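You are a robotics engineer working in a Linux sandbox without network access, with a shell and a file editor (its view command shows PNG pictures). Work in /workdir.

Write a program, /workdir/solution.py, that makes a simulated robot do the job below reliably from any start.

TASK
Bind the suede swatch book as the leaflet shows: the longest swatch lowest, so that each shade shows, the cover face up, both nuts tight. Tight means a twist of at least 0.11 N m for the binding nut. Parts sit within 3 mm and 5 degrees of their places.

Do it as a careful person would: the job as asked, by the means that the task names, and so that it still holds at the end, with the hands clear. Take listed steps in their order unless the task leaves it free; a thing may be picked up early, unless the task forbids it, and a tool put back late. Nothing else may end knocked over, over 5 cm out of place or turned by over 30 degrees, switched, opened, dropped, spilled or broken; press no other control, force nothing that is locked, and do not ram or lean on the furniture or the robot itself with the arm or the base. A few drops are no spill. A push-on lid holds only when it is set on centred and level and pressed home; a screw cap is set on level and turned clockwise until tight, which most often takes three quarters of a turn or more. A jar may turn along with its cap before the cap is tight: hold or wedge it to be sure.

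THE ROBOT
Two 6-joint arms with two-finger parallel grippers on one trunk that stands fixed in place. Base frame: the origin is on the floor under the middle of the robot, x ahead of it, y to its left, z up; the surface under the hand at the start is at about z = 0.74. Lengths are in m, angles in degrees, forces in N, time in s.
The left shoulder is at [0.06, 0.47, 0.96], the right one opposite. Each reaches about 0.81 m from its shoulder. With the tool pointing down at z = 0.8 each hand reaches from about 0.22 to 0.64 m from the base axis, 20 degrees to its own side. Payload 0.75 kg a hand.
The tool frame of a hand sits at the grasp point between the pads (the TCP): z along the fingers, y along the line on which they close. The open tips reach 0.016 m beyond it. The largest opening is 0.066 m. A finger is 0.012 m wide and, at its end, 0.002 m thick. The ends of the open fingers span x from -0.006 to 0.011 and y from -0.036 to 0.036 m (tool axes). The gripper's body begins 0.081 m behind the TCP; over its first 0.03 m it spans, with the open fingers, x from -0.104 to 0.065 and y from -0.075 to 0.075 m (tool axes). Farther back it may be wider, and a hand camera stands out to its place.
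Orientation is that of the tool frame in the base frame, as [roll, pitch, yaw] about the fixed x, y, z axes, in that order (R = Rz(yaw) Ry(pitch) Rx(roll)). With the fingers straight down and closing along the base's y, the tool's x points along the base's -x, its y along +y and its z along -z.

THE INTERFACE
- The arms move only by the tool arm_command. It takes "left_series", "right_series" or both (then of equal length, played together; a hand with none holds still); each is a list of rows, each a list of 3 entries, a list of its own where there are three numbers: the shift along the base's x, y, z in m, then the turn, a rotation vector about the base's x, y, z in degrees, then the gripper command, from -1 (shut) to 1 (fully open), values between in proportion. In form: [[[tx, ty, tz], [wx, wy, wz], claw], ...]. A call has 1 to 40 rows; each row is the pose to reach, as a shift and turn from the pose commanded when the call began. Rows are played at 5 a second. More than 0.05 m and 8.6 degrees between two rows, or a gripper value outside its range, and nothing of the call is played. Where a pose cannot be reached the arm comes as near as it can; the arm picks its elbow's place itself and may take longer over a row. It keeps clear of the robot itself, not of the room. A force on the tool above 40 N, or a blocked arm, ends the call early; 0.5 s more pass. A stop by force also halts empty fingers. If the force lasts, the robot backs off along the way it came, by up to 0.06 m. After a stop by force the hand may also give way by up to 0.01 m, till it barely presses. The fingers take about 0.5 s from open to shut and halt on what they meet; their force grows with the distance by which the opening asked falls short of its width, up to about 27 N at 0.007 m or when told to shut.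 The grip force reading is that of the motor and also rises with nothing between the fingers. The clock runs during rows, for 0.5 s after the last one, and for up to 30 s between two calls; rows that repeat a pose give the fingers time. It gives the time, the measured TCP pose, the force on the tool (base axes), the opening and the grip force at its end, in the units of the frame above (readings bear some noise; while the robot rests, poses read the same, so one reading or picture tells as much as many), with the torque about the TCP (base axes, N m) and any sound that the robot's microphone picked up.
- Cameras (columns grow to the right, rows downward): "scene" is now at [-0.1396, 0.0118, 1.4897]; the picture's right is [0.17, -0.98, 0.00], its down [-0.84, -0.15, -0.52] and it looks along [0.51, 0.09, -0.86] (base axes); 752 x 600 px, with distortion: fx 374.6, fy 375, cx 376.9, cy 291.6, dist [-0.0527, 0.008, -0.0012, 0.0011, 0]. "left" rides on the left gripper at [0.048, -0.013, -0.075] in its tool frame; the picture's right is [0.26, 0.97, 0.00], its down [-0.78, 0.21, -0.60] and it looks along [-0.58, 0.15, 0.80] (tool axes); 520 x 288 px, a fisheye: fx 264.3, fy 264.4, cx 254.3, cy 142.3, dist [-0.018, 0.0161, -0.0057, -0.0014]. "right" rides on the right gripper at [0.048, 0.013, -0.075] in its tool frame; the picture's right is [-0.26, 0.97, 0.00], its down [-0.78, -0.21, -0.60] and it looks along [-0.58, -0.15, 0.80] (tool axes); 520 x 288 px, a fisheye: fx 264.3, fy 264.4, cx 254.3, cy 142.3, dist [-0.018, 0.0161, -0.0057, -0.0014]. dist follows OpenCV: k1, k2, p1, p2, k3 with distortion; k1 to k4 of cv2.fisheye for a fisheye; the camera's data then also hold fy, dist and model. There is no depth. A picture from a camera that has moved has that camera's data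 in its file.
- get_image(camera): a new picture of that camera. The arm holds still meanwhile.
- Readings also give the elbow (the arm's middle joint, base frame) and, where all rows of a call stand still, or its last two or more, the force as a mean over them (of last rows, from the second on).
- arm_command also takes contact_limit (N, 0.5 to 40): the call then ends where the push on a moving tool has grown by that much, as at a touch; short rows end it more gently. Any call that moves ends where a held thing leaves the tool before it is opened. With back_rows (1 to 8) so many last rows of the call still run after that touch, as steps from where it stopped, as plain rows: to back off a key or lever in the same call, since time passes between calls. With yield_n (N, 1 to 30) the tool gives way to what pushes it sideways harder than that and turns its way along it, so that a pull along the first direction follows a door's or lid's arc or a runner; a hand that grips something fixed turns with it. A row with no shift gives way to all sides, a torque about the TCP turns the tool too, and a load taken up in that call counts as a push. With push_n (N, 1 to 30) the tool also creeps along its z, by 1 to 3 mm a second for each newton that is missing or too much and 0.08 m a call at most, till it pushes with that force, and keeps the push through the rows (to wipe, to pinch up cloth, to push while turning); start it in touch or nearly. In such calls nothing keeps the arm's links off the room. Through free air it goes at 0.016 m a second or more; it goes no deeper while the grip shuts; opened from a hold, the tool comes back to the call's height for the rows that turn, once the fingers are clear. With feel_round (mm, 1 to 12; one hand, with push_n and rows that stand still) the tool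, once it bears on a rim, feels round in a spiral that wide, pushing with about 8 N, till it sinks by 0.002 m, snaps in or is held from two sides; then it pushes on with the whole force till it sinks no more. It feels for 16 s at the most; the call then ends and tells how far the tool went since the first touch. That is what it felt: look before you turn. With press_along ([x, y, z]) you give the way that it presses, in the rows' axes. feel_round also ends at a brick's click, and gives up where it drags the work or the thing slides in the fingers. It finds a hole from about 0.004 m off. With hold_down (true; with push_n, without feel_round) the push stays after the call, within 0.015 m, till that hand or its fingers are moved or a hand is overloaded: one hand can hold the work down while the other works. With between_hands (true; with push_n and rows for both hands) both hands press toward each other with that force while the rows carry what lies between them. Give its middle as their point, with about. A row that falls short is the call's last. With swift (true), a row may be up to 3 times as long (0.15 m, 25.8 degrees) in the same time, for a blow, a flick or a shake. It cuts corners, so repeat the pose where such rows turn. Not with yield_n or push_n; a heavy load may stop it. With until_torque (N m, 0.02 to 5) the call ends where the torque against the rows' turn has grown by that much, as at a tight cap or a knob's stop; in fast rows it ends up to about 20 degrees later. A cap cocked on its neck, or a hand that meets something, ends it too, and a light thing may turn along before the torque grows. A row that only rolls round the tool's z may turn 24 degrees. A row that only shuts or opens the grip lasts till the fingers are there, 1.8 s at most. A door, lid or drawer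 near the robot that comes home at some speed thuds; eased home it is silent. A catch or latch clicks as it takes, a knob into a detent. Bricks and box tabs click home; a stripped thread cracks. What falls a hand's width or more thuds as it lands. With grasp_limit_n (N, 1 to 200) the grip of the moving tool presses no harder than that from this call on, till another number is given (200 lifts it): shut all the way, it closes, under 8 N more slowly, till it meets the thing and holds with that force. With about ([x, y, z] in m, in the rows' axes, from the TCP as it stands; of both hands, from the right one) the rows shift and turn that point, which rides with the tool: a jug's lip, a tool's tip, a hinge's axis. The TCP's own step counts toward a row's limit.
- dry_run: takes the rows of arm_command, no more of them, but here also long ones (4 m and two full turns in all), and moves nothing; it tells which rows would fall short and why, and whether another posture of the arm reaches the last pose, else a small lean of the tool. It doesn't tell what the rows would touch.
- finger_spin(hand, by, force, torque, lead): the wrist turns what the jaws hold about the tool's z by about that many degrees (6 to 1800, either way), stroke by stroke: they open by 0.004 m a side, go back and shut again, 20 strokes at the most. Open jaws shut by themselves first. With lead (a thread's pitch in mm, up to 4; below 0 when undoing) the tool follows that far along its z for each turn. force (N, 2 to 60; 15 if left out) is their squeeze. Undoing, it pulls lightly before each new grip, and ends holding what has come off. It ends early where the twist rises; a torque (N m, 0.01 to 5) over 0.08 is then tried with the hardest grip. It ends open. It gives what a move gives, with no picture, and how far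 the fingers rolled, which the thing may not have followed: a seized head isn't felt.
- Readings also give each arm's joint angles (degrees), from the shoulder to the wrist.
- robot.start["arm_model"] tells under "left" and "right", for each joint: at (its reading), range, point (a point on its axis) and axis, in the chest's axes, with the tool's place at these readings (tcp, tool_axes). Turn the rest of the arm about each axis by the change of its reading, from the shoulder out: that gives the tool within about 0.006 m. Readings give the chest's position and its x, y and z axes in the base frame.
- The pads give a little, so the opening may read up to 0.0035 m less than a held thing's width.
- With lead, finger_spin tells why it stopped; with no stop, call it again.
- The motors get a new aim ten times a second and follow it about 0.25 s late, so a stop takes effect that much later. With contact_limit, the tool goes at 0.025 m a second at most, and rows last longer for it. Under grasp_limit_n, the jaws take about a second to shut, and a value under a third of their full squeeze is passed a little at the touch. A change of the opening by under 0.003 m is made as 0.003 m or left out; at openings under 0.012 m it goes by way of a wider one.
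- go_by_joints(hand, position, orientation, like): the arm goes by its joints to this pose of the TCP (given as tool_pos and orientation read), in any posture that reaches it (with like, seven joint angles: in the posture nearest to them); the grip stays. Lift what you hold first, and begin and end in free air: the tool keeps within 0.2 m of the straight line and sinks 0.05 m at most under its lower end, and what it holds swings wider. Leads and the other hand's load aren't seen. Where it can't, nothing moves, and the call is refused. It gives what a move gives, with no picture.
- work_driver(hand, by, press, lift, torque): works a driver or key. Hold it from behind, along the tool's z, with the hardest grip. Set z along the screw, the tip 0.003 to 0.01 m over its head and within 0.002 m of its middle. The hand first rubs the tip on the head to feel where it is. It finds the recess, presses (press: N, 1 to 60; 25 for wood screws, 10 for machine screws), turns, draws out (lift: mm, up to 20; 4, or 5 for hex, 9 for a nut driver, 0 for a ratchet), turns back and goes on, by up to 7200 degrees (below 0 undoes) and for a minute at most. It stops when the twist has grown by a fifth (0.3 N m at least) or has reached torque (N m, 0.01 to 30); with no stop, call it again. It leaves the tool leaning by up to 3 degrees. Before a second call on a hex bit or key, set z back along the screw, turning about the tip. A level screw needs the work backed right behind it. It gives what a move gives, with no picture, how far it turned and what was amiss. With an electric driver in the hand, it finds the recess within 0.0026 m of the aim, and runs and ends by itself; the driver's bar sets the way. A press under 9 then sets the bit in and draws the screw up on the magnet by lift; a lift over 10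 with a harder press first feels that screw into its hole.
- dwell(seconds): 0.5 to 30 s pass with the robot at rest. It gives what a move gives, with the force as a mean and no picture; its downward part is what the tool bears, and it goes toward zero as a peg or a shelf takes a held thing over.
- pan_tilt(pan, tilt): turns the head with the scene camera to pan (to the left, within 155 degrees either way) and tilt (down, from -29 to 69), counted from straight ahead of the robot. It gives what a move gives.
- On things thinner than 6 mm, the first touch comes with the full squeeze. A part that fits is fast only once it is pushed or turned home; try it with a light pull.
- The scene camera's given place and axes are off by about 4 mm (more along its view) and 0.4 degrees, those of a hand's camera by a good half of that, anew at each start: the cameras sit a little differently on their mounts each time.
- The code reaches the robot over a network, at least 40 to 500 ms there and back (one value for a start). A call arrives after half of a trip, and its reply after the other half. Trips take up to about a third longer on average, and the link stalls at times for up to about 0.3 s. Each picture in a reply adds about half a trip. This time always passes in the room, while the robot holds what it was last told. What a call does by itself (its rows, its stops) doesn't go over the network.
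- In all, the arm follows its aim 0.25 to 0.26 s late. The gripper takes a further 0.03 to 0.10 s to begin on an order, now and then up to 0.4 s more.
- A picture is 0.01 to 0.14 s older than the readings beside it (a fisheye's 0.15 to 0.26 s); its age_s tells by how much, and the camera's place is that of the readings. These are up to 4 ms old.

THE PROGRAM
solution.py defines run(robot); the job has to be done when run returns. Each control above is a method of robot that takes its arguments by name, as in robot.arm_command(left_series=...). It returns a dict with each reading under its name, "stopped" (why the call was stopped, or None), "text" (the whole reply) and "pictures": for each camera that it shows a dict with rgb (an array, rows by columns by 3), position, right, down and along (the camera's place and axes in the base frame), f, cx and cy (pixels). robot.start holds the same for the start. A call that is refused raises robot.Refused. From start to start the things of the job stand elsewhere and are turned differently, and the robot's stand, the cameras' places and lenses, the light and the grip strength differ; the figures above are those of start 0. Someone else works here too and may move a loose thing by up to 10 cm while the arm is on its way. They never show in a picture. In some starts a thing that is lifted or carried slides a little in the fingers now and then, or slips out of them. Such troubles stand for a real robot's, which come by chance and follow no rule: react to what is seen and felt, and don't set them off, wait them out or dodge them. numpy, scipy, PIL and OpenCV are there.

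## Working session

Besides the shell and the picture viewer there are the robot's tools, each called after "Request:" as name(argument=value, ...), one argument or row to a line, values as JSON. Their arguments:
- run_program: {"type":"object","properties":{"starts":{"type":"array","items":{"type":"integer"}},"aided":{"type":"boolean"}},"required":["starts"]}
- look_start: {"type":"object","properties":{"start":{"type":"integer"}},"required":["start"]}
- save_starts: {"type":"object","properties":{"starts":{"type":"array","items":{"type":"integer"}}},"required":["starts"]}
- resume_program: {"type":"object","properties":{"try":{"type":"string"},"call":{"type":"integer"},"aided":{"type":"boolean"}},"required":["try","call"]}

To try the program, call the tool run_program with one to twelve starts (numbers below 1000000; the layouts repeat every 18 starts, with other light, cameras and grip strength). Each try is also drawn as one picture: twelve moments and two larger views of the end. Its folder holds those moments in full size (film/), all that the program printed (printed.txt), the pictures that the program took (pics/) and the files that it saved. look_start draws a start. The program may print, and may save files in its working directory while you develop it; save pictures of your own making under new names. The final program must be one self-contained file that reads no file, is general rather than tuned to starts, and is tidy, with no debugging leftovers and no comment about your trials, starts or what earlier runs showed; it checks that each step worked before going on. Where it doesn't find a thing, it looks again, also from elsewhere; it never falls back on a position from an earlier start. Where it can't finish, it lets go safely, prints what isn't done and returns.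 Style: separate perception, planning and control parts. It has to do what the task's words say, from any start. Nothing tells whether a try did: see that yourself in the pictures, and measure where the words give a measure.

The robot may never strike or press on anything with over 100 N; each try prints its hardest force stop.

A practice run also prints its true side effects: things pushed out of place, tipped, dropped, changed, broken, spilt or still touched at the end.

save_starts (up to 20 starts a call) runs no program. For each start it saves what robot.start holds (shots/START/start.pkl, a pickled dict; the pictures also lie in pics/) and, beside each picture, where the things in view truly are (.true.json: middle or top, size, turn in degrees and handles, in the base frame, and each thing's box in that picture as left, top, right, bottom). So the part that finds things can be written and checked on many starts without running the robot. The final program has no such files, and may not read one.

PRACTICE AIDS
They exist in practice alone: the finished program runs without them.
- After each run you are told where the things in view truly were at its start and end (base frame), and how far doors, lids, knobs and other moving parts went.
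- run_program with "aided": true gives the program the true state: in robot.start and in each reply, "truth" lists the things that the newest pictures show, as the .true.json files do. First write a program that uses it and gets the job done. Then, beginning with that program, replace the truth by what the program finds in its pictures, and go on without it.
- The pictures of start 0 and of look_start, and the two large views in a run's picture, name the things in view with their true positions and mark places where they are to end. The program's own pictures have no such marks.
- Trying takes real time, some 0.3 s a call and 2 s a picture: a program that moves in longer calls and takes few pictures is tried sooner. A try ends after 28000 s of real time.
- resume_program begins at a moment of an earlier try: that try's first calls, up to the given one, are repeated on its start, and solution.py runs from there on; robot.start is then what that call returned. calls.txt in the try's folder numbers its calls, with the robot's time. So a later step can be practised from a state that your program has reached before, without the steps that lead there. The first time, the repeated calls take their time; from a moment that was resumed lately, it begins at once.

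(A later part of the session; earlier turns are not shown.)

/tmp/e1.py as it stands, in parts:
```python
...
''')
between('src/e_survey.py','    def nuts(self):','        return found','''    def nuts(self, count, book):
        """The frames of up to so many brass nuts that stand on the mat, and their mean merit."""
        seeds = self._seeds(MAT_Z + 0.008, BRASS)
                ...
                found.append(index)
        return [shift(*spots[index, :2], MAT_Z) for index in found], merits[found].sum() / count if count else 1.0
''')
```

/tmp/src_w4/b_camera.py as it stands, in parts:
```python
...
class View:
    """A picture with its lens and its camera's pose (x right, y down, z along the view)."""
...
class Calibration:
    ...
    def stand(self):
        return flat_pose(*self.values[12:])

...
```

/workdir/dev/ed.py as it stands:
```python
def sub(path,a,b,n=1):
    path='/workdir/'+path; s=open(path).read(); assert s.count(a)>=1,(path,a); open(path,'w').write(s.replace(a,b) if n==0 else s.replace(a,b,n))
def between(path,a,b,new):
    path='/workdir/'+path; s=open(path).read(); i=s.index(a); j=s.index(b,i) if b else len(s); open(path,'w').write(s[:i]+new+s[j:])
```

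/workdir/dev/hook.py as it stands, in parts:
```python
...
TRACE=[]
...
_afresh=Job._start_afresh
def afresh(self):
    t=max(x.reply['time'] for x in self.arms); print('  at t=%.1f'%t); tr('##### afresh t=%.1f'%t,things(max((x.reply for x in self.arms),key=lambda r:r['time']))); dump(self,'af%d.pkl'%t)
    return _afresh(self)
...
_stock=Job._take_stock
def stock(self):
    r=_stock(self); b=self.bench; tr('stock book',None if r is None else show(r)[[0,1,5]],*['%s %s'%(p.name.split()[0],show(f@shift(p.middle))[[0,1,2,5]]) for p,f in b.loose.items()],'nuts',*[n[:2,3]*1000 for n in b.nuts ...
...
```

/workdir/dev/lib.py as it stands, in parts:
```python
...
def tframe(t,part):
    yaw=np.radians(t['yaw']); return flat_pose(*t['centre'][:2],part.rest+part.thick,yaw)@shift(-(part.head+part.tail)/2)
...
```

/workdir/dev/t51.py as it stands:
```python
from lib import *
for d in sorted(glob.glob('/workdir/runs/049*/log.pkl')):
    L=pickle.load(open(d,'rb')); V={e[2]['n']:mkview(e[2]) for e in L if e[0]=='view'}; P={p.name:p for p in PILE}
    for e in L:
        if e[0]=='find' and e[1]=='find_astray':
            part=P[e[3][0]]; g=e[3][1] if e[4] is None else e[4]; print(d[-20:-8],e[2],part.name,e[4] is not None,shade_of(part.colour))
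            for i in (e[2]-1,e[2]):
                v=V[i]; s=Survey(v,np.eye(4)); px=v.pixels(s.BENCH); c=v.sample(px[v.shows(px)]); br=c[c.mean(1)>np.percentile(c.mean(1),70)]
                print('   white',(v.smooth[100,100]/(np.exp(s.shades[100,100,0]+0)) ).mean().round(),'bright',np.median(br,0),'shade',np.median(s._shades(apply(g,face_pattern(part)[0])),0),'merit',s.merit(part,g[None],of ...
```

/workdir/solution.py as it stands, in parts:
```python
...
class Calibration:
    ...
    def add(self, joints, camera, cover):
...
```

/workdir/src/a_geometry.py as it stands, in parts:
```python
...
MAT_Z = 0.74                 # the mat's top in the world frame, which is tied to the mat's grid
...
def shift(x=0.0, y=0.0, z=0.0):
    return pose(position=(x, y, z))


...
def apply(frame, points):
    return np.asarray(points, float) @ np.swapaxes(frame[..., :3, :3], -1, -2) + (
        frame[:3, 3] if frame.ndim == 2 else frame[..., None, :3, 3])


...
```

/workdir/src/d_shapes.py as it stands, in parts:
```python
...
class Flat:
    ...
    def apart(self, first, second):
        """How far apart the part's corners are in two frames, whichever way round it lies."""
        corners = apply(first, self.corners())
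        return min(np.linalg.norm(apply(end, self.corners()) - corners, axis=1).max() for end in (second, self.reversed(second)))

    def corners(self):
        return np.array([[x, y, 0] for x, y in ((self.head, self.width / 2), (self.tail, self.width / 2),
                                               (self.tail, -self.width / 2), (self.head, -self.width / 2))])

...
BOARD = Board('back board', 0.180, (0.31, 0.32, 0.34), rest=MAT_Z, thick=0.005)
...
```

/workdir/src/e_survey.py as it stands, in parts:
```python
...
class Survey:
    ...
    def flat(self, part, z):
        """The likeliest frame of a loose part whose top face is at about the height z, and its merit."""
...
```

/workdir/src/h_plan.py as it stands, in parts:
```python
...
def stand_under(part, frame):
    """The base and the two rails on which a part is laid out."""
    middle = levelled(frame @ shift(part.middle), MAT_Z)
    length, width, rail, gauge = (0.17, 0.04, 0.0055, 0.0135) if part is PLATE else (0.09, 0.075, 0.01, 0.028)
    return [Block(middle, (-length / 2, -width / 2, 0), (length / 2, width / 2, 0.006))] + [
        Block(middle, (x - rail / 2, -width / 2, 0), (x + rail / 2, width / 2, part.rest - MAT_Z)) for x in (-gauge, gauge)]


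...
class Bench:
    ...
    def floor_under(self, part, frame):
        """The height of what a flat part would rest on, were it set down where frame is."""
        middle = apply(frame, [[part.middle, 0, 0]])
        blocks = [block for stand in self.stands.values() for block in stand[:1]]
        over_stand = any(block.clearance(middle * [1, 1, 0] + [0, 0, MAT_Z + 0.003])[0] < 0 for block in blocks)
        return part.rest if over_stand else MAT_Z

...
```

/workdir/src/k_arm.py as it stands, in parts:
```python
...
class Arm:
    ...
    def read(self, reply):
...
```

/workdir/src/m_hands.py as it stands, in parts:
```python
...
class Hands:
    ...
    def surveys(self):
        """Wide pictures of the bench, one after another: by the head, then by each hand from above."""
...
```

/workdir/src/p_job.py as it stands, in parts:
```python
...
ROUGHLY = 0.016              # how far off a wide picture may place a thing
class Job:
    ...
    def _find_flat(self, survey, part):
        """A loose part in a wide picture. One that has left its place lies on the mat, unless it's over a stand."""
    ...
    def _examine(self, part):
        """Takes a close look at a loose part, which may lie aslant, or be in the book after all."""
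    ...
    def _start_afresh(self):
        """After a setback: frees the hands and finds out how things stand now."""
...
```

```bash
cd /workdir/dev && python - <<'EOF'
s=open('/tmp/e1.py').read()
s=s.replace("'    def nuts(self):','        return found',","'    def nuts(self):',None,")
s=s.replace('''"""The frames of up to so many brass nuts that stand on the mat, and their mean merit."""''','''"""The frames of up to so many brass nuts that stand on the mat, and the merit of that list."""''')
s=s.replace('''        return [shift(*spots[index, :2], MAT_Z) for index in found], merits[found].sum() / count if count else 1.0
''','''        merit = min(merits[found], default=1.0) if len(found) == count else 0.1 * len(found)
        return [shift(*spots[index, :2], MAT_Z) for index in found], merit
''')
s+='''
between('src/p_job.py','    def _find_flat(self, survey, part):','    def _examine(self, part):',\'\'\'    def _find_flat(self, survey, part):
        """A loose part in a wide picture. One that has left its place lies on the mat, unless it's over a stand."""
        known = self.bench.loose.get(part)
        frame, merit = survey.flat(part, part.rest + part.thick if known is None else known[2, 3])
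        if frame is None or part not in self.bench.stands:
            return frame, merit
        if known is not None and part.apart(frame, known) < ROUGHLY:
            return known, merit
        return survey.flat(part, self.bench.floor_under(part, frame) + part.thick)

    def _take_stock(self, thorough=False):
        """Finds everything that is still to go into the book; gives the book's frame too, if it's seen.

        The hands join in the search if the head finds nothing plausible or, in a thorough one, nothing sure.
        """
        bench = self.bench
        book, nuts, loose = Sighting(), Sighting(), {part: Sighting() for part in bench.unbound}
        for count, survey in enumerate(self.hands.surveys(), 1):
            bench.leaflet = survey.leaflet
            book.improve(survey.book, bench.top)
            nuts.improve(survey.nuts, len(bench.bare_posts), bench.book if book.place is None else book.place)
            for part, sighting in loose.items():
                sighting.improve(self._find_flat, survey, part)
            least = min(sighting.merit for sighting in (book, nuts, *loose.values()))
            if least > (SURE if thorough or count < len(HEAD_VIEWS) else PLAUSIBLE):
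                break
        bench.nuts = nuts.best or []
        for part, sighting in loose.items():
            if sighting.place is not None:
                bench.loose[part] = sighting.place
                bench.stands.setdefault(part, stand_under(part, sighting.place))
        return book.place

\'\'\')
sub('src/p_job.py','def _start_afresh(self):','def _start_afresh(self, thorough):')
sub('src/p_job.py','seen = self._take_stock()','seen = self._take_stock(thorough)')
sub('src/p_job.py','self._start_afresh()','self._start_afresh(thorough=attempt > 2)')
sub('src/m_hands.py','for pan, tilt in ((10, 52), (-10, 50), (30, 50)):','for pan, tilt in HEAD_VIEWS:')
sub('src/m_hands.py','# N\\n','# N\\nHEAD_VIEWS = (10, 52), (-10, 50), (30, 50)               # pan and tilt\\n')
sub('src/e_survey.py','class Survey:',\'\'\'class Sighting:
    """The best of several searches for a thing."""

    def __init__(self):
        self.best, self.merit = None, 0.0

    def improve(self, search, *arguments):
        if self.merit < SURE:
            found, merit = search(*arguments)
            if merit > self.merit:
                self.best, self.merit = found, merit

    @property
    def place(self):
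        return self.best if self.merit > PLAUSIBLE else None


class Survey:\'\'\')
sub('dev/hook.py','def afresh(self):','def afresh(self,**k):')
sub('dev/hook.py','return _afresh(self)','return _afresh(self,**k)')
sub('dev/hook.py','def stock(self):\\n    r=_stock(self);','def stock(self,*a):\\n    r=_stock(self,*a);')
sub('dev/hook.py','_sinit=Survey.__init__',\'\'\'_imp=Sighting.improve
def improve(self,search,*a):
    m=self.merit; _imp(self,search,*a)
    if m<SURE: TRACE[-1]+=' %s %.2f'%(next((x.name.split()[0] for x in a if isinstance(x,Flat)),'nuts'),self.merit)
Sighting.improve=improve
_sinit=Survey.__init__\'\'\')
'''
open('/tmp/e1.py','w').write(s)
EOF
python /tmp/e1.py && cat > t57.py <<'EOF'
from lib import *
import os
from multiprocessing import Pool
def one(n):
    st=pickle.load(open('/workdir/shots/%d/start.pkl'%n,'rb')); v=View(st['pictures']['scene']); s=Survey(v)
    T=json.load(open('/workdir/shots/%d/pics/000_scene.true.json'%n)); T=T if isinstance(T,list) else T.get('things',T)
    N=[np.array(t['centre']) for t in T if t['name']=='binding nut']; b,bm=s.book(BOARD); F,m=s.nuts(2,b); F3,m3=s.nuts(3,b)
    tb=[t for t in T if t['name']=='back board'][0]; B=tframe(tb,BOARD)
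    return n,bm,np.abs(apply(b,BOARD.corners())-apply(B,BOARD.corners()))[:,:2].max()*1000,m,m3,max([min(np.linalg.norm(f[:2,3]-x[:2]) for x in N) for f in F],default=0)*1000,len(N)
if __name__=='__main__':
    R=np.array(Pool(2).map(one,sorted(int(x) for x in os.listdir('/workdir/shots'))))
    print('board merit',np.sort(R[:,1])); print('board err',np.sort(R[:,2])[-8:]); print('nut merit',np.sort(R[:,3])); print('third',np.sort(R[:,4])[-8:]); print('nut err',np.sort(R[:,5])[-8:]); print(R[(R[:,2]>20)|(R[:,3]<0.4)|(R[:,5]>15)])
EOF
time python t57.py; sed -i 's/print(d\[-20:-8\],e\[2\].*/print(d[-20:-8],e[2],part.name,e[4] is not None); S=[Survey(V[i],np.eye(4)) for i in (e[2]-1,e[2])]; r=find_astray(S,part,e[3][1]); print("   now",None if r is None else show(r),"guess",show(e[3][1]))/' t51.py; python t51.py
```

```text
board merit [ 0.54  0.62  0.62  0.64  0.64  0.65  0.66  0.66  0.66  0.66  0.66  0.67  0.67  0.68  0.68  0.69  0.69  0.69  0.70  0.70  0.71  0.72  0.72  0.72  0.73  0.74  0.75  0.75  0.75  0.75  0.76  0.76  0.76  0.76  0.77  0.78
  0.78  0.78  0.79  0.79  0.79  0.79  0.80  0.80  0.80  0.80  0.81  0.81  0.81  0.81  0.82  0.82  0.82  0.82  0.83  0.84  0.85  0.85]
board err [  9.53   9.94  10.28  11.48  12.53  12.88  13.13  14.58]
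nut merit [ 0.10  0.10  0.10  0.10  0.10  0.10  0.41  0.51  0.71  0.73  0.77  0.80  0.80  0.82  0.84  0.86  0.87  0.88  0.88  0.88  0.89  0.89  0.89  0.90  0.90  0.91  0.91  0.91  0.91  0.92  0.92  0.93  0.93  0.94  0.94  0.94
  0.94  0.94  0.94  0.95  0.95  0.95  0.95  0.95  0.96  0.96  0.96  0.96  0.97  0.97  0.97  0.97  0.97  0.98  0.98  0.98  0.99  0.99]
third [ 0.20  0.20  0.20  0.20  0.20  0.33  0.33  0.34]
nut err [ 12.73  13.34  14.42  15.00  16.12  18.03  18.25  19.31]
[[   3.00    0.70    9.94    0.73    0.20   16.12    2.00]
 [   6.00    0.72   12.88    0.98    0.20   19.31    2.00]
 [  10.00    0.66    4.46    0.10    0.10    8.00    2.00]
 [  12.00    0.84    2.46    0.10    0.10    2.00    2.00]
 [ 119.00    0.73   13.13    0.98    0.20   18.25    2.00]
 [ 120.00    0.82   14.58    0.97    0.20   18.03    2.00]
 [ 123.00    0.66    5.20    0.10    0.10    5.83    2.00]
 [ 124.00    0.85   12.53    0.88    0.20   15.00    2.00]
 [ 135.00    0.79    6.08    0.10    0.10    1.41    2.00]
 [ 136.00    0.64    6.71    0.10    0.10   10.00    2.00]
 [ 138.00    0.80    8.16    0.10    0.10    6.00    2.00]]
s/049_start2 91 binding plate True
   now [ 373.26  151.84  783.75   -1.02    0.06 -103.76] guess [ 372.07  152.85  777.00    0.00    0.00 -103.02]
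   white 198.0 bright [ 238.68  229.29  212.32] shade [-0.24  0.09 -0.82] merit [ 0.56]
   white 183.0 bright [ 221.19  211.90  196.04] shade [-0.57  0.22 -0.98] merit [ 0.84]
s/049_start2 104 binding plate True
   now [ 372.98  152.93  777.77    0.16    3.12 -103.12] guess [ 372.50  151.82  777.00    0.00    0.00 -103.50]
   white 202.0 bright [ 244.98  235.55  218.20] shade [-1.13  0.25 -1.04] merit [ 0.98]
   white 178.0 bright [ 214.79  205.85  190.64] shade [-0.63  0.22 -1.00] merit [ 0.89]
s/049_start4 37 red swatch False
   now [350.62 385.15 759.05   0.14   0.01 -92.29] guess [351.58 385.23 759.20   0.00   0.00 -92.14]
   white 164.0 bright [ 193.64  173.08  151.62] shade [-0.99  0.82 -0.01] merit [ 0.31]
   white 168.0 bright [ 208.42  185.17  161.56] shade [-0.96  0.81 -0.00] merit [ 0.33]
s/049_start4 68 orange swatch True
   now [ 348.94  123.67  755.88   -0.26   -0.74 -106.37] guess [ 342.99  124.60  755.50    0.00    0.00 -104.07]
   white 155.0 bright [ 191.39  171.20  150.26] shade [-0.81  0.49 -0.61] merit [ 0.29]
   white 161.0 bright [ 199.67  178.90  157.29] shade [-0.86  0.49 -0.62] merit [ 0.44]
s/049_start4 97 green swatch False
   now [ 350.19  125.69  762.97   -0.00   -0.49 -106.58] guess [ 342.58  126.89  762.50    0.00    0.00 -103.45]
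   white 161.0 bright [ 200.69  179.80  157.77] shade [-1.04 -0.18 -0.34] merit [ 0.06]
   white 158.0 bright [ 194.29  173.68  152.40] shade [-1.09 -0.17 -0.35] merit [ 0.06]
real	0m40.597s
user	0m48.945s
sys	0m6.148s
```

```bash
cd /workdir && dev/mk.sh dev/none.py && python -c "
import ast,sys
src=open('solution.py').read(); t=ast.parse(src)
import builtins
ns={}; exec(compile(src,'s','exec'),ns)
import symtable
def walk(s):
    for x in s.get_symbols():
        if x.is_global() and x.is_referenced() and x.get_name() not in ns and not hasattr(builtins,x.get_name()): print('undefined',x.get_name(),'in',s.get_name())
    for c in s.get_children(): walk(c)
walk(symtable.symtable(src,'s','exec')); print('ok')
" && cat > dev/chk.py <<'EOF'
import ast,builtins,symtable,re,sys
src=open('/workdir/solution.py').read(); ns={}; exec(compile(src,'s','exec'),ns); used=set()
def walk(s):
    for x in s.get_symbols():
        if x.is_global() and x.is_referenced():
            used.add(x.get_name())
            if x.get_name() not in ns and not hasattr(builtins,x.get_name()): print('undefined',x.get_name(),'in',s.get_name())
    for c in s.get_children(): walk(c)
walk(symtable.symtable(src,'s','exec'))
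t=ast.parse(src); attrs={n.attr for n in ast.walk(t) if isinstance(n,ast.Attribute)}
for n in ast.walk(t):
    if isinstance(n,ast.FunctionDef) and n.name not in used|attrs and not n.name.startswith('__') and len(re.findall(r'\b%s\b'%n.name,src))<2: print('unused',n.name)
print('checked')
EOF
python dev/chk.py; cat dev/mk.sh
```

```text
ok
unused sg
unused restore
unused doubt
checked
#!/bin/sh
cd /workdir; cat src/[a-y]_*.py dev/hook.py $1 > solution.py
```

Request:
run_program(
  starts=[0,1,2,5],
  aided=true,
)

```text
start 0: the program ran to its end; ended at 2005 s after 925 calls; force stops 0; side effects: none; picture: runs/052_start0/film.png
truly, at the start (base frame, m): back board middle [0.397, 0.086, 0.763], turned 144.0 degrees; brown swatch middle [0.466, -0.147, 0.758], turned -93.0 degrees; red swatch middle [0.405, 0.328, 0.758], turned -84.0 degrees; orange swatch middle [0.316, -0.14, 0.758], turned -93.0 degrees; beige swatch middle [0.554, 0.343, 0.758], turned -84.0 degrees; green swatch middle [0.33, 0.32, 0.758], turned -84.0 degrees; blue swatch middle [0.541, -0.15, 0.758], turned -93.0 degrees; grey swatch middle [0.48, 0.335, 0.758], turned -84.0 degrees; front cover middle [0.391, -0.143, 0.758], turned -93.0 degrees; binding plate middle [0.524, 0.06, 0.757], turned -91.0 degrees; binding nut middle [0.348, 0.222, 0.746], turned 4.0 degrees; binding nut middle [0.576, 0.032, 0.746], turned 52.0 degrees; swatch rack middle [0.429, -0.145, 0.748], turned -93.0 degrees; plate rest middle [0.524, 0.06, 0.747], turned -91.0 degrees; swatch rack middle [0.442, 0.332, 0.748], turned -84.0 degrees; swatch book leaflet middle [0.679, 0.07, 0.885], turned -90.0 degrees
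truly, at the end (base frame, m): back board middle [0.3, 0.033, 0.763], turned -73.0 degrees; brown swatch middle [0.299, 0.034, 0.748], turned -73.0 degrees; red swatch middle [0.298, 0.04, 0.751], turned -73.0 degrees; orange swatch middle [0.295, 0.047, 0.755], turned -73.0 degrees; beige swatch middle [0.294, 0.052, 0.758], turned -73.0 degrees; green swatch middle [0.292, 0.058, 0.762], turned -73.0 degrees; blue swatch middle [0.29, 0.063, 0.765], turned -73.0 degrees; grey swatch middle [0.288, 0.07, 0.769], turned -73.0 degrees; front cover middle [0.286, 0.075, 0.772], turned -73.0 degrees; binding plate middle [0.284, 0.083, 0.776], turned -73.0 degrees; binding nut middle [0.277, 0.106, 0.784], turned 149.0 degrees; binding nut middle [0.291, 0.062, 0.784], turned 114.0 degrees; brass letter middle [0.392, 0.502, 0.763], turned -90.0 degrees; brass type middle [0.392, 0.554, 0.763], turned -90.0 degrees; brass type middle [0.392, 0.606, 0.763], turned -90.0 degrees; knurled nut middle [0.448, 0.502, 0.754], turned 90.0 degrees
Setback: the orange swatch is not seen in the book.
  at t=355.6
Setback: the nut has moved.
  at t=1173.3
Setback: the nut is not where it was.
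  at t=1224.5
Setback: the nut is not where it was.
  at t=1262.9
Setback: the nut is not where it was.
  at t=1306.8
The book is bound and both nuts are tight.

start 1: the program ran to its end; ended at 2000 s after 1027 calls; force stops 0; side effects: none; picture: runs/052_start1/film.png
truly, at the start (base frame, m): back board middle [0.446, 0.062, 0.763], turned 76.0 degrees; brown swatch middle [0.466, -0.187, 0.758], turned -89.0 degrees; red swatch middle [0.379, 0.259, 0.758], turned -95.0 degrees; orange swatch middle [0.316, -0.19, 0.758], turned -89.0 degrees; beige swatch middle [0.528, 0.246, 0.758], turned -95.0 degrees; green swatch middle [0.304, 0.266, 0.758], turned -95.0 degrees; blue swatch middle [0.541, -0.186, 0.758], turned -89.0 degrees; grey swatch middle [0.454, 0.253, 0.758], turned -95.0 degrees; front cover middle [0.391, -0.189, 0.758], turned -89.0 degrees; binding plate middle [0.528, 0.016, 0.757], turned -88.0 degrees; binding nut middle [0.301, -0.067, 0.746], turned -86.0 degrees; binding nut middle [0.327, 0.046, 0.746], turned -24.0 degrees; swatch rack middle [0.428, -0.188, 0.748], turned -89.0 degrees; swatch rack middle [0.416, 0.256, 0.748], turned -95.0 degrees; plate rest middle [0.528, 0.016, 0.747], turned -88.0 degrees; swatch book leaflet middle [0.67, 0.042, 0.885], turned -93.0 degrees
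truly, at the end (base frame, m): back board middle [0.381, 0.03, 0.763], turned -100.0 degrees; brown swatch middle [0.383, 0.031, 0.748], turned -99.0 degrees; red swatch middle [0.384, 0.038, 0.751], turned -98.0 degrees; orange swatch middle [0.385, 0.044, 0.755], turned -98.0 degrees; beige swatch middle [0.385, 0.05, 0.758], turned -99.0 degrees; green swatch middle [0.386, 0.056, 0.762], turned -99.0 degrees; blue swatch middle [0.387, 0.062, 0.765], turned -99.0 degrees; grey swatch middle [0.388, 0.067, 0.769], turned -100.0 degrees; front cover middle [0.389, 0.073, 0.772], turned -100.0 degrees; binding plate middle [0.39, 0.082, 0.776], turned 81.0 degrees; binding nut middle [0.386, 0.06, 0.784], turned -160.0 degrees; binding nut middle [0.394, 0.105, 0.784], turned -34.0 degrees; brass letter middle [0.392, 0.452, 0.763], turned -90.0 degrees; brass type middle [0.392, 0.504, 0.763], turned -90.0 degrees; brass type middle [0.392, 0.556, 0.763], turned -90.0 degrees; brass type middle [0.392, 0.608, 0.763], turned -90.0 degrees
Setback: the binding plate does not go onto the posts.
  at t=923.1
The book is bound and both nuts are tight.

start 2: the program ran to its end; ended at 1898 s after 1070 calls; force stops 0; side effects: none; picture: runs/052_start2/film.png
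truly, at the start (base frame, m): back board middle [0.354, 0.109, 0.763], turned -102.0 degrees; brown swatch middle [0.467, -0.094, 0.758], turned -89.0 degrees; red swatch middle [0.383, 0.343, 0.758], turned -71.0 degrees; orange swatch middle [0.317, -0.097, 0.758], turned -89.0 degrees; beige swatch middle [0.525, 0.392, 0.758], turned -71.0 degrees; green swatch middle [0.312, 0.319, 0.758], turned -71.0 degrees; blue swatch middle [0.542, -0.092, 0.758], turned -89.0 degrees; grey swatch middle [0.454, 0.368, 0.758], turned -71.0 degrees; front cover middle [0.392, -0.095, 0.758], turned -89.0 degrees; binding plate middle [0.528, 0.146, 0.757], turned -89.0 degrees; binding nut middle [0.438, 0.128, 0.746], turned -137.0 degrees; binding nut middle [0.613, -0.146, 0.746], turned -29.0 degrees; swatch rack middle [0.429, -0.095, 0.748], turned -89.0 degrees; plate rest middle [0.528, 0.146, 0.747], turned -89.0 degrees; swatch rack middle [0.419, 0.355, 0.748], turned -71.0 degrees; swatch book leaflet middle [0.661, 0.175, 0.885], turned -90.0 degrees
truly, at the end (base frame, m): back board middle [0.396, 0.08, 0.763], turned -98.0 degrees; brown swatch middle [0.396, 0.083, 0.748], turned -98.0 degrees; red swatch middle [0.398, 0.088, 0.751], turned -98.0 degrees; orange swatch middle [0.398, 0.094, 0.755], turned -98.0 degrees; beige swatch middle [0.399, 0.1, 0.758], turned -98.0 degrees; green swatch middle [0.4, 0.106, 0.762], turned -97.0 degrees; blue swatch middle [0.401, 0.112, 0.765], turned -98.0 degrees; grey swatch middle [0.401, 0.118, 0.769], turned -98.0 degrees; front cover middle [0.402, 0.124, 0.772], turned -98.0 degrees; binding plate middle [0.403, 0.133, 0.776], turned 82.0 degrees; binding nut middle [0.407, 0.156, 0.784], turned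 160.0 degrees; binding nut middle [0.401, 0.11, 0.784], turned 70.0 degrees; brass letter middle [0.392, 0.552, 0.763], turned -90.0 degrees; brass type middle [0.392, 0.604, 0.763], turned -90.0 degrees; knurled nut middle [0.448, 0.552, 0.754], turned 90.0 degrees; brass type middle [0.392, 0.656, 0.763], turned -90.0 degrees
Setback: the binding plate does not go onto the posts.
  at t=712.6
Setback: the binding plate does not go onto the posts.
  at t=942.6
The book is bound and both nuts are tight.

start 5: the program ran to its end; ended at 1850 s after 1048 calls; force stops 0; side effects: none; picture: runs/052_start5/film.png
truly, at the start (base frame, m): back board middle [0.355, 0.082, 0.763], turned -57.0 degrees; brown swatch middle [0.451, -0.132, 0.758], turned -88.0 degrees; red swatch middle [0.382, 0.383, 0.758], turned -119.0 degrees; orange swatch middle [0.301, -0.137, 0.758], turned -88.0 degrees; beige swatch middle [0.513, 0.31, 0.758], turned -119.0 degrees; green swatch middle [0.317, 0.42, 0.758], turned -119.0 degrees; blue swatch middle [0.526, -0.129, 0.758], turned -88.0 degrees; grey swatch middle [0.448, 0.347, 0.758], turned -119.0 degrees; front cover middle [0.376, -0.135, 0.758], turned -88.0 degrees; binding plate middle [0.541, 0.065, 0.757], turned -85.0 degrees; binding nut middle [0.345, 0.205, 0.746], turned 68.0 degrees; binding nut middle [0.478, 0.029, 0.746], turned -33.0 degrees; swatch rack middle [0.413, -0.133, 0.748], turned -88.0 degrees; plate rest middle [0.541, 0.065, 0.747], turned -85.0 degrees; swatch rack middle [0.415, 0.365, 0.748], turned -119.0 degrees
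truly, at the end (base frame, m): back board middle [0.364, 0.043, 0.763], turned -89.0 degrees; brown swatch middle [0.365, 0.044, 0.748], turned -88.0 degrees; red swatch middle [0.365, 0.05, 0.751], turned -89.0 degrees; orange swatch middle [0.364, 0.056, 0.755], turned -89.0 degrees; beige swatch middle [0.365, 0.062, 0.758], turned -89.0 degrees; green swatch middle [0.364, 0.068, 0.762], turned -89.0 degrees; blue swatch middle [0.364, 0.074, 0.765], turned -89.0 degrees; grey swatch middle [0.364, 0.081, 0.769], turned -88.0 degrees; front cover middle [0.364, 0.086, 0.772], turned -89.0 degrees; binding plate middle [0.363, 0.096, 0.776], turned 91.0 degrees; binding nut middle [0.363, 0.119, 0.784], turned -170.0 degrees; binding nut middle [0.364, 0.073, 0.784], turned -38.0 degrees; brass letter middle [0.392, 0.552, 0.763], turned -90.0 degrees; brass type middle [0.392, 0.604, 0.763], turned -90.0 degrees; swatch rack middle [0.415, 0.365, 0.748], turned -119.0 degrees; knurled nut middle [0.448, 0.552, 0.754], turned 90.0 degrees
Setback: the right arm did not finish its move: stopped in row 5 (right hand): the held thing left the tool; the commanded pose is now the measured one.
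  at t=148.6
Setback: the binding plate does not go onto the posts.
  at t=870.0
The book is bound and both nuts are tight.
```

```bash
cd /workdir/runs && awk '/===== _bindbinding/,/===== _fasten0/' 052_start5/trace.txt | cut -c1-170 | head -75
```

```text
===== _bindbinding t=686.1
take left binding plate t=640 stretch 0.344
  find_flat v102 binding plate [-1.4  0.9  0.4 -0.0 -0.0  0.7] 0.76 0.83 0.74 0.85 0.44 0.53
  find_flat v103 binding plate [-0.1  0.0 -0.3 -0.0 -0.0  0.3] 0.78 0.79 0.85 0.84 0.59 0.42
    glide z22.9 [-0.3 -0.9 -3.8 -0.5  0.3  0.0] F [ 4.8 -2.9  0.9]
    glide z17.9 [ 0.1 -0.4  0.8 -0.3  0.1  0.0] F [-0.2 -0.3  2.6]
    glide z13.9 [-0.1 -0.4  0.5 -0.3  0.2  0.1] F [ 1.1 -0.7  2.9]
  find_held v104 binding plate [-0.2 -0.3  0.9 -1.5  0.3  0.1] 0.72 0.84 0.80 nan 0.54 0.55
put_on_posts left t=713 stretch 0.577
  find_book v105 front cover [ 0.1 -0.4  0.0  0.0  0.0  0.2] 0.73 0.97 0.76 0.96 0.55 0.70
_enter_posts left t=717 stretch 0.495
  find_held v106 binding plate [ 0.0 -0.1  0.7 -0.2 -0.1 -0.2] 0.76 0.75 0.82 nan 0.59 0.35
    glide z60.8 [ 0.6 -1.7 -1.8 -0.8 -0.1 -0.1] F [-2.5  1.9  1.2]
    glide z55.8 [-0.2 -0.6 -1.1 -0.6  0.1  0.1] F [ 0.2 -1.6  1.2]
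    glide z52.8 [-0.1 -0.2  0.5 -0.5  0.1  0.0] F [-0.1 -0.2  1.6]
_work_down left t=727 stretch 0.471
    glide z44.3 [-0.3 -0.3  0.4 -0.5  0.2  0.0] F [-3.2  2.2  4.8]
  find_held v107 binding plate [-0.1 -0.1  0.5  2.4 -0.8  0.2] 0.70 0.82 0.75 nan 0.55 0.53
 -> _work_down True
 -> _enter_posts True
_work_down left t=728 stretch 0.471
    glide z37.3 [ 0.0  0.5  7.6  2.1 -0.9  0.2] F [-6.4  6.0 13.1]
    wiggle F [ 0.0  2.3 11.6]
    wiggle F [-1.9  2.9  9.5]
  find_held v108 binding plate [ 0.0 -0.1 -0.4 -1.3  0.2  0.5] 0.65 0.87 0.74 nan 0.51 0.55
 -> _work_down False
_work_down left t=736 stretch 0.472
    glide z37.3 [ 3.5  2.6  7.1  1.2 -1.1  0.4] F [-4.7  3.4 10.4]
    wiggle F [-3.7  3.1 10.5]
    wiggle F [-3.5  2.2  8.8]
  find_held v109 binding plate [ 0.0 -0.0 -0.1 -1.4  0.6  0.6] 0.80 0.79 0.68 nan 0.59 0.57
 -> _work_down False
_work_down left t=744 stretch 0.474
    glide z37.3 [ 0.8  3.0  7.3 -0.2 -0.7  0.5] F [-2.8  3.8 10.3]
    wiggle F [-2.6  4.4 10.0]
    wiggle F [-1.6  3.1 10.3]
  find_held v110 binding plate [-0.2  0.0 -0.2 -1.1  0.0  0.3] 0.71 0.74 0.81 nan 0.51 0.53
 -> _work_down False
  find_book v111 front cover [ 1.9  4.2  0.0  0.0  0.0 -0.1] 0.61 0.96 0.80 0.95 0.52 0.66
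_enter_posts left t=756 stretch 0.485
  find_held v112 binding plate [-0.1 -0.1  0.0 -0.3 -0.3  0.1] 0.76 0.81 0.80 nan 0.44 0.38
    glide z60.8 [ 0.1 -0.9 -0.8 -0.8 -0.2  0.3] F [-0.9  1.4  2.2]
    glide z55.8 [ 0.3 -0.9  0.0 -0.8 -0.2  0.3] F [-1.3  0.1  1.7]
    glide z52.8 [-0.1  0.6 -0.0 -0.1 -0.2  0.0] F [ 1.3 -1.9  1.8]
_work_down left t=766 stretch 0.473
    glide z44.3 [ 0.2 -0.8  0.7 -0.6 -0.2  0.2] F [-2.5  3.1  4.4]
  find_held v113 binding plate [ 0.0 -0.1  0.3  2.4  1.7 -0.4] 0.84 0.73 0.85 nan 0.38 0.44
 -> _work_down True
 -> _enter_posts True
_work_down left t=768 stretch 0.473
    glide z37.3 [ 0.7 -0.6  7.3  1.7  1.2 -0.2] F [-7.4  7.0 15.5]
    wiggle F [-4.7  4.2 10.7]
    wiggle F [-3.0  2.4 11.4]
  find_held v114 binding plate [-0.1 -0.0 -0.2 -1.1 -0.6  0.2] 0.79 0.78 0.83 nan 0.47 0.55
 -> _work_down False
_work_down left t=775 stretch 0.474
    glide z37.3 [3.8 2.7 7.4 1.1 0.5 0.5] F [-1.3  1.7 10.8]
    wiggle F [-3.2  3.1  9.2]
    wiggle F [-1.1  2.1 10.0]
  find_held v115 binding plate [ 0.1 -0.0 -0.2 -1.6  0.5  0.0] 0.77 0.73 0.89 nan 0.60 0.48
 -> _work_down False
_work_down left t=783 stretch 0.475
    glide z37.3 [ 0.7  3.2  7.1 -0.7  1.0  0.3] F [-4.3  5.0 11.1]
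    wiggle F [-0.4  2.8 10.1]
    wiggle F [-2.8  3.4 10.1]
  find_held v116 binding plate [ 0.1 -0.0 -0.1  0.1 -0.1 -0.6] 0.66 0.73 0.83 nan 0.34 0.48
 -> _work_down False
  find_book v117 front cover [ 2.3  3.7  0.0  0.0  0.0 -0.9] 0.75 0.96 0.80 0.96 0.55 0.70
_enter_posts left t=796 stretch 0.478
  find_held v118 binding plate [ 0.4  0.0  0.4  0.7  0.6 -0.1] 0.80 0.77 0.91 nan 0.47 0.44
    glide z60.8 [-0.2 -0.9 -0.4  0.6  1.0 -0.2] F [-1.2  1.2  2.3]
    glide z55.8 [-0.2 -0.5 -0.8  0.5  1.1  0.1] F [-0.6  1.0  2.6]
    glide z52.8 [ 0.0 -0.6 -0.4  0.6  1.1 -0.0] F [-1.6  1.4  1.1]
_work_down left t=805 stretch 0.474
    glide z44.3 [ 0.4 -0.0  0.8  0.6  1.0 -0.0] F [-1.5  0.9  2.4]
```

View /workdir/runs/052_start0/film.png

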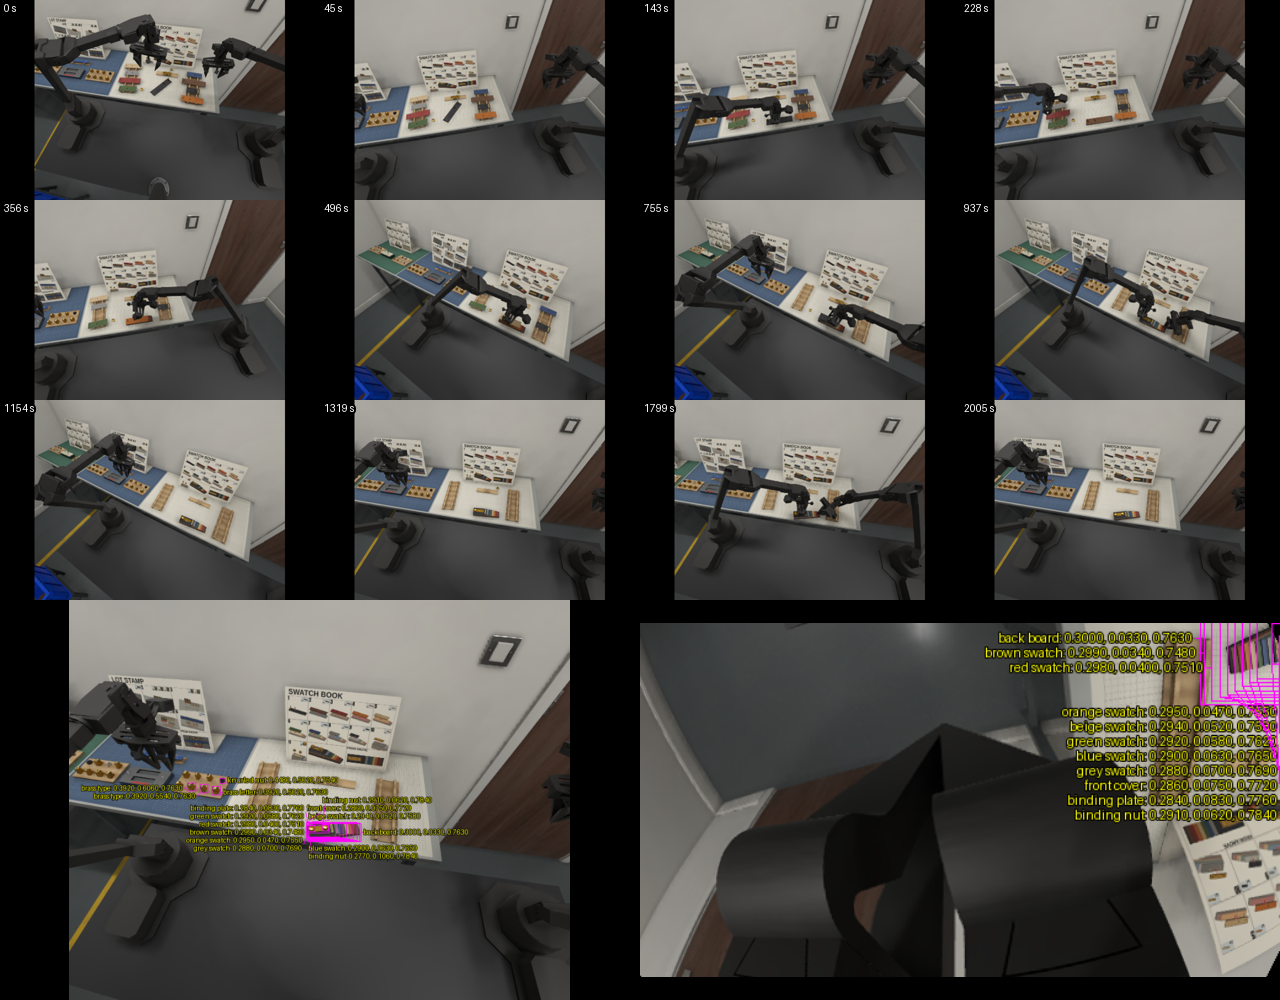

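```bash
cd /workdir/runs && for r in 052_start0 052_start1 052_start2 052_start5; do echo == $r; awk '/===== _bindbinding/,/===== _fasten0/' $r/trace.txt | grep -E "^take|glide z44|glide z37|find_held|-> _work|lies_in|SETBACK" | awk '/glide z44/{a=$0; getline; b=$0; getline; getline; c=$0; getline; d=$0; getline; print substr(a,11,42),"|",substr(b,31,34),"|",substr(c,17,55),"|",$3; next} /^take|lies_in|SETBACK/{print substr($0,1,70)}'; done
```

```text
== 052_start0
take left binding plate t=704 stretch 0.337
z44.3 [-0.8 -0.8  0.3 -1.2  0.1  0.1] F [- |  [-0.1  0.1  0.2  0.6 -0.6 -0.3] 0 | [ 0.6  0.2  2.7 -0.5 -0.7 -0.1] F [-2.4  3.1  7.2] | True
  lies_in_book True [-0.1  0.1  1.7  0.0 -1.6  0.2] 0.91
== 052_start1
take left binding plate t=604 stretch 0.348
z44.3 [-0.0 -0.3 -0.6 -0.9  0.2  0.2] F [- | [-0.2  0.6  0.9  0.5 -0.2 -0.1] 0. | [ 0.6  1.2  7.3  0.0 -0.5  0.0] F [-6.8  7.0 10.6] | False
z44.3 [ 0.6  1.1  0.8 -0.2  0.2  0.1] F [- |  [-0.3  0.7 -1.9 -2.6  1.9 -0.1] 0 | [ 0.4  1.3  5.5 -2.8  1.9  0.0] F [-3.9  5.0  6.8] | False
z44.3 [-0.1 -0.0 -0.4 -0.0 -0.0 -0.1] F [- |  [ 0.1  0.6  0.8  0.1  1.8 -0.1] 0 | [0.4 2.3 7.5 0.5 1.4 0.1] F [-4.3  4.8  9.3] | False
z44.3 [0.1 0.8 2.2 1.1 0.5 0.1] F [-1.3  1 |  [-0.1  0.6  0.4 -0.3  0.4 -0.1] 0 | [0.5 1.4 7.2 0.6 0.7 0.1] F [-6.9  5.7  8.6] | False
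  SETBACK the binding plate does not go onto the posts
take left binding plate t=999 stretch 0.529
z44.3 [ 0.2  0.5  1.5 -0.3  0.1  0.1] F [  |  [-0.0  0.6 -0.0 -0.2 -0.1  0.1] 0 | [-0.2 -0.3  1.3 -0.8  0.1  0.2] F [-5.3  4.6  3.8] | True
  lies_in_book True [-0.0  0.1  2.3 -0.2 -2.4 -0.0] 0.92
== 052_start2
take left binding plate t=527 stretch 0.396
z44.3 [-0.3 -0.6  0.2 -0.8  0.3 -0.1] F [- | [ 0.2 -0.1 -0.1 -1.7  0.9 -0.1] 0. | [ 0.3  0.9  5.1 -2.6  1.1 -0.2] F [-7.9  7.0 12.4] | False
z44.3 [ 0.3  1.0  1.0 -0.3  0.0  0.0] F [- | [-0.2 -0.1 -0.3 -0.6 -0.2 -0.0] 0. | [ 0.7  1.7  5.5 -0.9 -0.4 -0.0] F [-7.0  6.4 12.3] | False
z44.3 [-0.1  0.4  1.0  0.5  0.8  0.1] F [- |  [-0.3 -0.1 -0.3 -0.4 -1.0 -0.1] 0 | [-0.1  0.8  5.4 -0.0 -0.4  0.2] F [-6.3  5.6 12.7] | False
z44.3 [-0.3  0.3 -0.0 -0.3  0.5  0.3] F [- |  [-0.3 -0.0 -0.5 -0.2 -0.9 -0.3] 0 | [ 0.1  1.1  5.9 -0.5 -0.9  0.1] F [-7.1  6.7 12.9] | False
  SETBACK the binding plate does not go onto the posts
take left binding plate t=773 stretch 0.502
z44.3 [ 0.7  0.5  0.3 -2.5  1.1 -0.1] F [- |  [-0.7  0.1  1.3  1.2 -6.9 -0.4] 0 |  binding plate [ 0.0 -0.0 -1.1 -0.1  2.0 -0.2] 0.45 0.8 | binding
z44.3 [ 1.2  1.4  2.3 -1.3  0.6 -0.0] F [- |  [ 0.0  0.3  0.1  0.4 -0.9 -0.8] 0 | [ 0.8  0.8  6.7 -1.1 -0.1 -0.1] F [-6.6  7.7 12.8] | False
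z44.3 [ 0.3  0.8  1.9 -1.1  0.5 -0.0] F [- |  [ 0.0  0.3  0.2  0.6 -1.4 -0.7] 0 | [ 0.7  1.3  7.1 -0.7 -0.8 -0.3] F [-4.7  4.9 11.7] | False
  SETBACK the binding plate does not go onto the posts
take left binding plate t=1010 stretch 0.496
z44.3 [ 1.3  1.5  2.1 -0.4  0.4 -0.0] F [- |  [-0.2  0.0 -0.2  5.9 -6.1 -0.9] 0 | [ 0.6  0.5  1.6  5.0 -5.2 -0.5] F [-4.4  4.3  2.7] | False
  lies_in_book True [-2.3  0.1  3.6 -0.0 -0.6 -0.7] 0.90
== 052_start5
take left binding plate t=640 stretch 0.344
z44.3 [-0.3 -0.3  0.4 -0.5  0.2  0.0] F [- |  [-0.1 -0.1  0.5  2.4 -0.8  0.2] 0 | [ 0.0  0.5  7.6  2.1 -0.9  0.2] F [-6.4  6.0 13.1] | False
z44.3 [ 0.2 -0.8  0.7 -0.6 -0.2  0.2] F [- |  [ 0.0 -0.1  0.3  2.4  1.7 -0.4] 0 | [ 0.7 -0.6  7.3  1.7  1.2 -0.2] F [-7.4  7.0 15.5] | False
z44.3 [ 0.4 -0.0  0.8  0.6  1.0 -0.0] F [- |  [-0.3  0.0 -0.1 -0.1 -0.7 -0.1] 0 | [ 0.9  0.7  7.3  0.9 -0.0  0.1] F [-1.7  3.1 11.4] | False
z44.3 [ 0.7 -0.9  0.8 -0.2  1.0  0.0] F [- |  [-0.4  0.0 -0.3  0.3 -1.3  0.1] 0 | [ 0.5  0.3  7.1  0.4 -0.6  0.0] F [-5.3  5.9 10.9] | False
  SETBACK the binding plate does not go onto the posts
take left binding plate t=943 stretch 0.500
z44.3 [0.8 0.2 2.8 0.1 0.1 0.0] F [-1.6  1 |  [-0.3 -0.0  2.2 -1.1  1.3 -0.6] 0 |  binding plate [ 0.3 -0.2 -0.4 -0.0  5.8  0.8] 0.81 0.6 | binding
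  lies_in_book True [-0.1 -0.2  2.5  0.1  1.7  0.1] 0.87
```

```bash
cd /workdir/runs && awk '/===== _fasten1/,/tighten/' 052_start0/trace.txt | cut -c1-230 | grep -v "glide\|^    roll" | head -60
```

```text
===== _fasten1 t=1154.5
take left t=1145 stretch 0.338
  find_nut v127  [ 2.2 -1.1  0.0  0.0  0.0  0.0] 0.66 0.90 nan nan nan nan
  find_nut v128  NONE 0.26 0.19 nan nan nan nan
  SETBACK the nut has moved
 ! take Setback('the nut has moved')
##### afresh t=1173.3 back 316 39 763 y-86 t0; brown 315 40 748 y-86 t0; red 316 46 751 y-86 t0; orange 315 53 755 y-86 t0; beige 315 58 758 y-86 t0; green 314 65 762 y-86 t0; blue 314 70 765 y-86 t0; grey 313 77 769 y-86 t0; fron
  survey v129 binding 0.66 nuts 0.92
stock book [316.0  81.0 -86.8] nuts [568.0 -28.0]
  find_book v131 binding plate [0.2 0.2 0.0 0.0 0.0 0.1] 0.78 0.72 0.79 0.77 nan nan
  find_nut_on_post v131  NONE 0.26 0.27 nan nan nan nan
take right t=1154 stretch 0.345
  view 132 not fixed
  find_nut v132  NONE 0.97 nan nan nan nan nan
  SETBACK the nut is not where it was
 ! take Setback('the nut is not where it was')
##### afresh t=1224.5 back 316 39 763 y-86 t0; brown 315 40 748 y-86 t0; red 316 46 751 y-86 t0; orange 315 53 755 y-86 t0; beige 315 58 758 y-86 t0; green 314 65 762 y-86 t0; blue 314 70 765 y-86 t0; grey 313 77 769 y-86 t0; fron
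  survey v133 binding 0.66 nuts 0.96
stock book [316.0  82.0 -86.8] nuts [566.0 -28.0]
  find_book v135 binding plate [ 0.0 -0.0  0.0  0.0  0.0 -0.0] 0.79 0.74 0.78 0.76 nan nan
  find_nut_on_post v135  NONE 0.27 0.22 nan nan nan nan
take left t=1250 stretch 0.492
  view 136 not fixed
  find_nut v136  NONE 0.22 nan nan nan nan nan
  SETBACK the nut is not where it was
 ! take Setback('the nut is not where it was')
##### afresh t=1262.9 back 316 39 763 y-86 t0; brown 315 40 748 y-86 t0; red 316 46 751 y-86 t0; orange 315 53 755 y-86 t0; beige 315 58 758 y-86 t0; green 314 65 762 y-86 t0; blue 314 70 765 y-86 t0; grey 313 77 769 y-86 t0; fron
  survey v137 binding 0.67 nuts 0.95
stock book [316.0  81.0 -86.8] nuts [566.0 -28.0]
  find_book v139 binding plate [-0.2 -0.1  0.0  0.0  0.0 -0.1] 0.69 0.88 0.57 0.69 nan nan
  find_nut_on_post v139  NONE 0.20 0.37 nan nan nan nan
take left t=1293 stretch 0.453
  view 140 not fixed
  find_nut v140  NONE 0.25 nan nan nan nan nan
  SETBACK the nut is not where it was
 ! take Setback('the nut is not where it was')
##### afresh t=1306.8 back 316 39 763 y-86 t0; brown 315 40 748 y-86 t0; red 316 46 751 y-86 t0; orange 315 53 755 y-86 t0; beige 315 58 758 y-86 t0; green 314 65 762 y-86 t0; blue 314 70 765 y-86 t0; grey 313 77 769 y-86 t0; fron
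  survey v141 binding 0.66 nuts 0.96
stock book [316.0  81.0 -85.4] nuts [566.0 -28.0]
  find_book v143 binding plate [-0.0 -0.0  0.0  0.0  0.0  0.0] 0.69 0.88 0.55 0.69 nan nan
  find_nut_on_post v143  NONE 0.23 0.43 nan nan nan nan
take right t=1234 stretch 0.345
  find_nut v144  [ 3.8 -1.5  0.0  0.0  0.0  0.0] 0.69 0.55 nan nan nan nan
  find_nut v145  [ 0.0  0.0 -0.0  0.0 -0.0 -0.0] 0.63 0.55 nan nan nan nan
  find_nut v146  [-0.1 -0.4  0.0  0.0 -0.0  0.0] 0.60 0.68 nan nan nan nan
lay_down right t=1376 stretch 0.572
  find_nut v147  [ 0.2 -0.4 -0.0  0.0 -0.0 -0.0] 0.75 0.57 nan nan nan nan
hold_book
take left t=1351 stretch 0.338
  find_nut v149  [ 0.7  0.3 -0.0  0.0 -0.0 -0.0] 0.84 0.82 nan nan nan nan
  find_nut v150  [-0.0 -0.1 -0.0  0.0  0.0  0.0] 0.85 0.73 nan nan nan nan
  find_nut v151  [-0.1  0.2  0.1 -0.0  0.0  0.0] 0.87 0.72 nan nan nan nan
start_on_post
  find_book v152 binding plate [ 2.5 -0.6  0.0  0.0  0.0  0.2] 0.89 0.73 0.57 0.71 nan 0.57
_enter_post
  find_nut v153  [-0.0 -0.1  0.1 -0.0  0.0 -0.0] 0.69 0.75 nan nan nan nan
 -> _enter_post False
  find_book v154 binding plate [ 0.9 -0.7  0.0  0.0  0.0  0.9] 0.89 0.64 0.47 0.72 nan 0.55
_enter_post
  find_nut v155  [-0.3  1.4  0.1 -0.0  0.0 -0.0] 0.76 0.70 nan nan nan nan
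```

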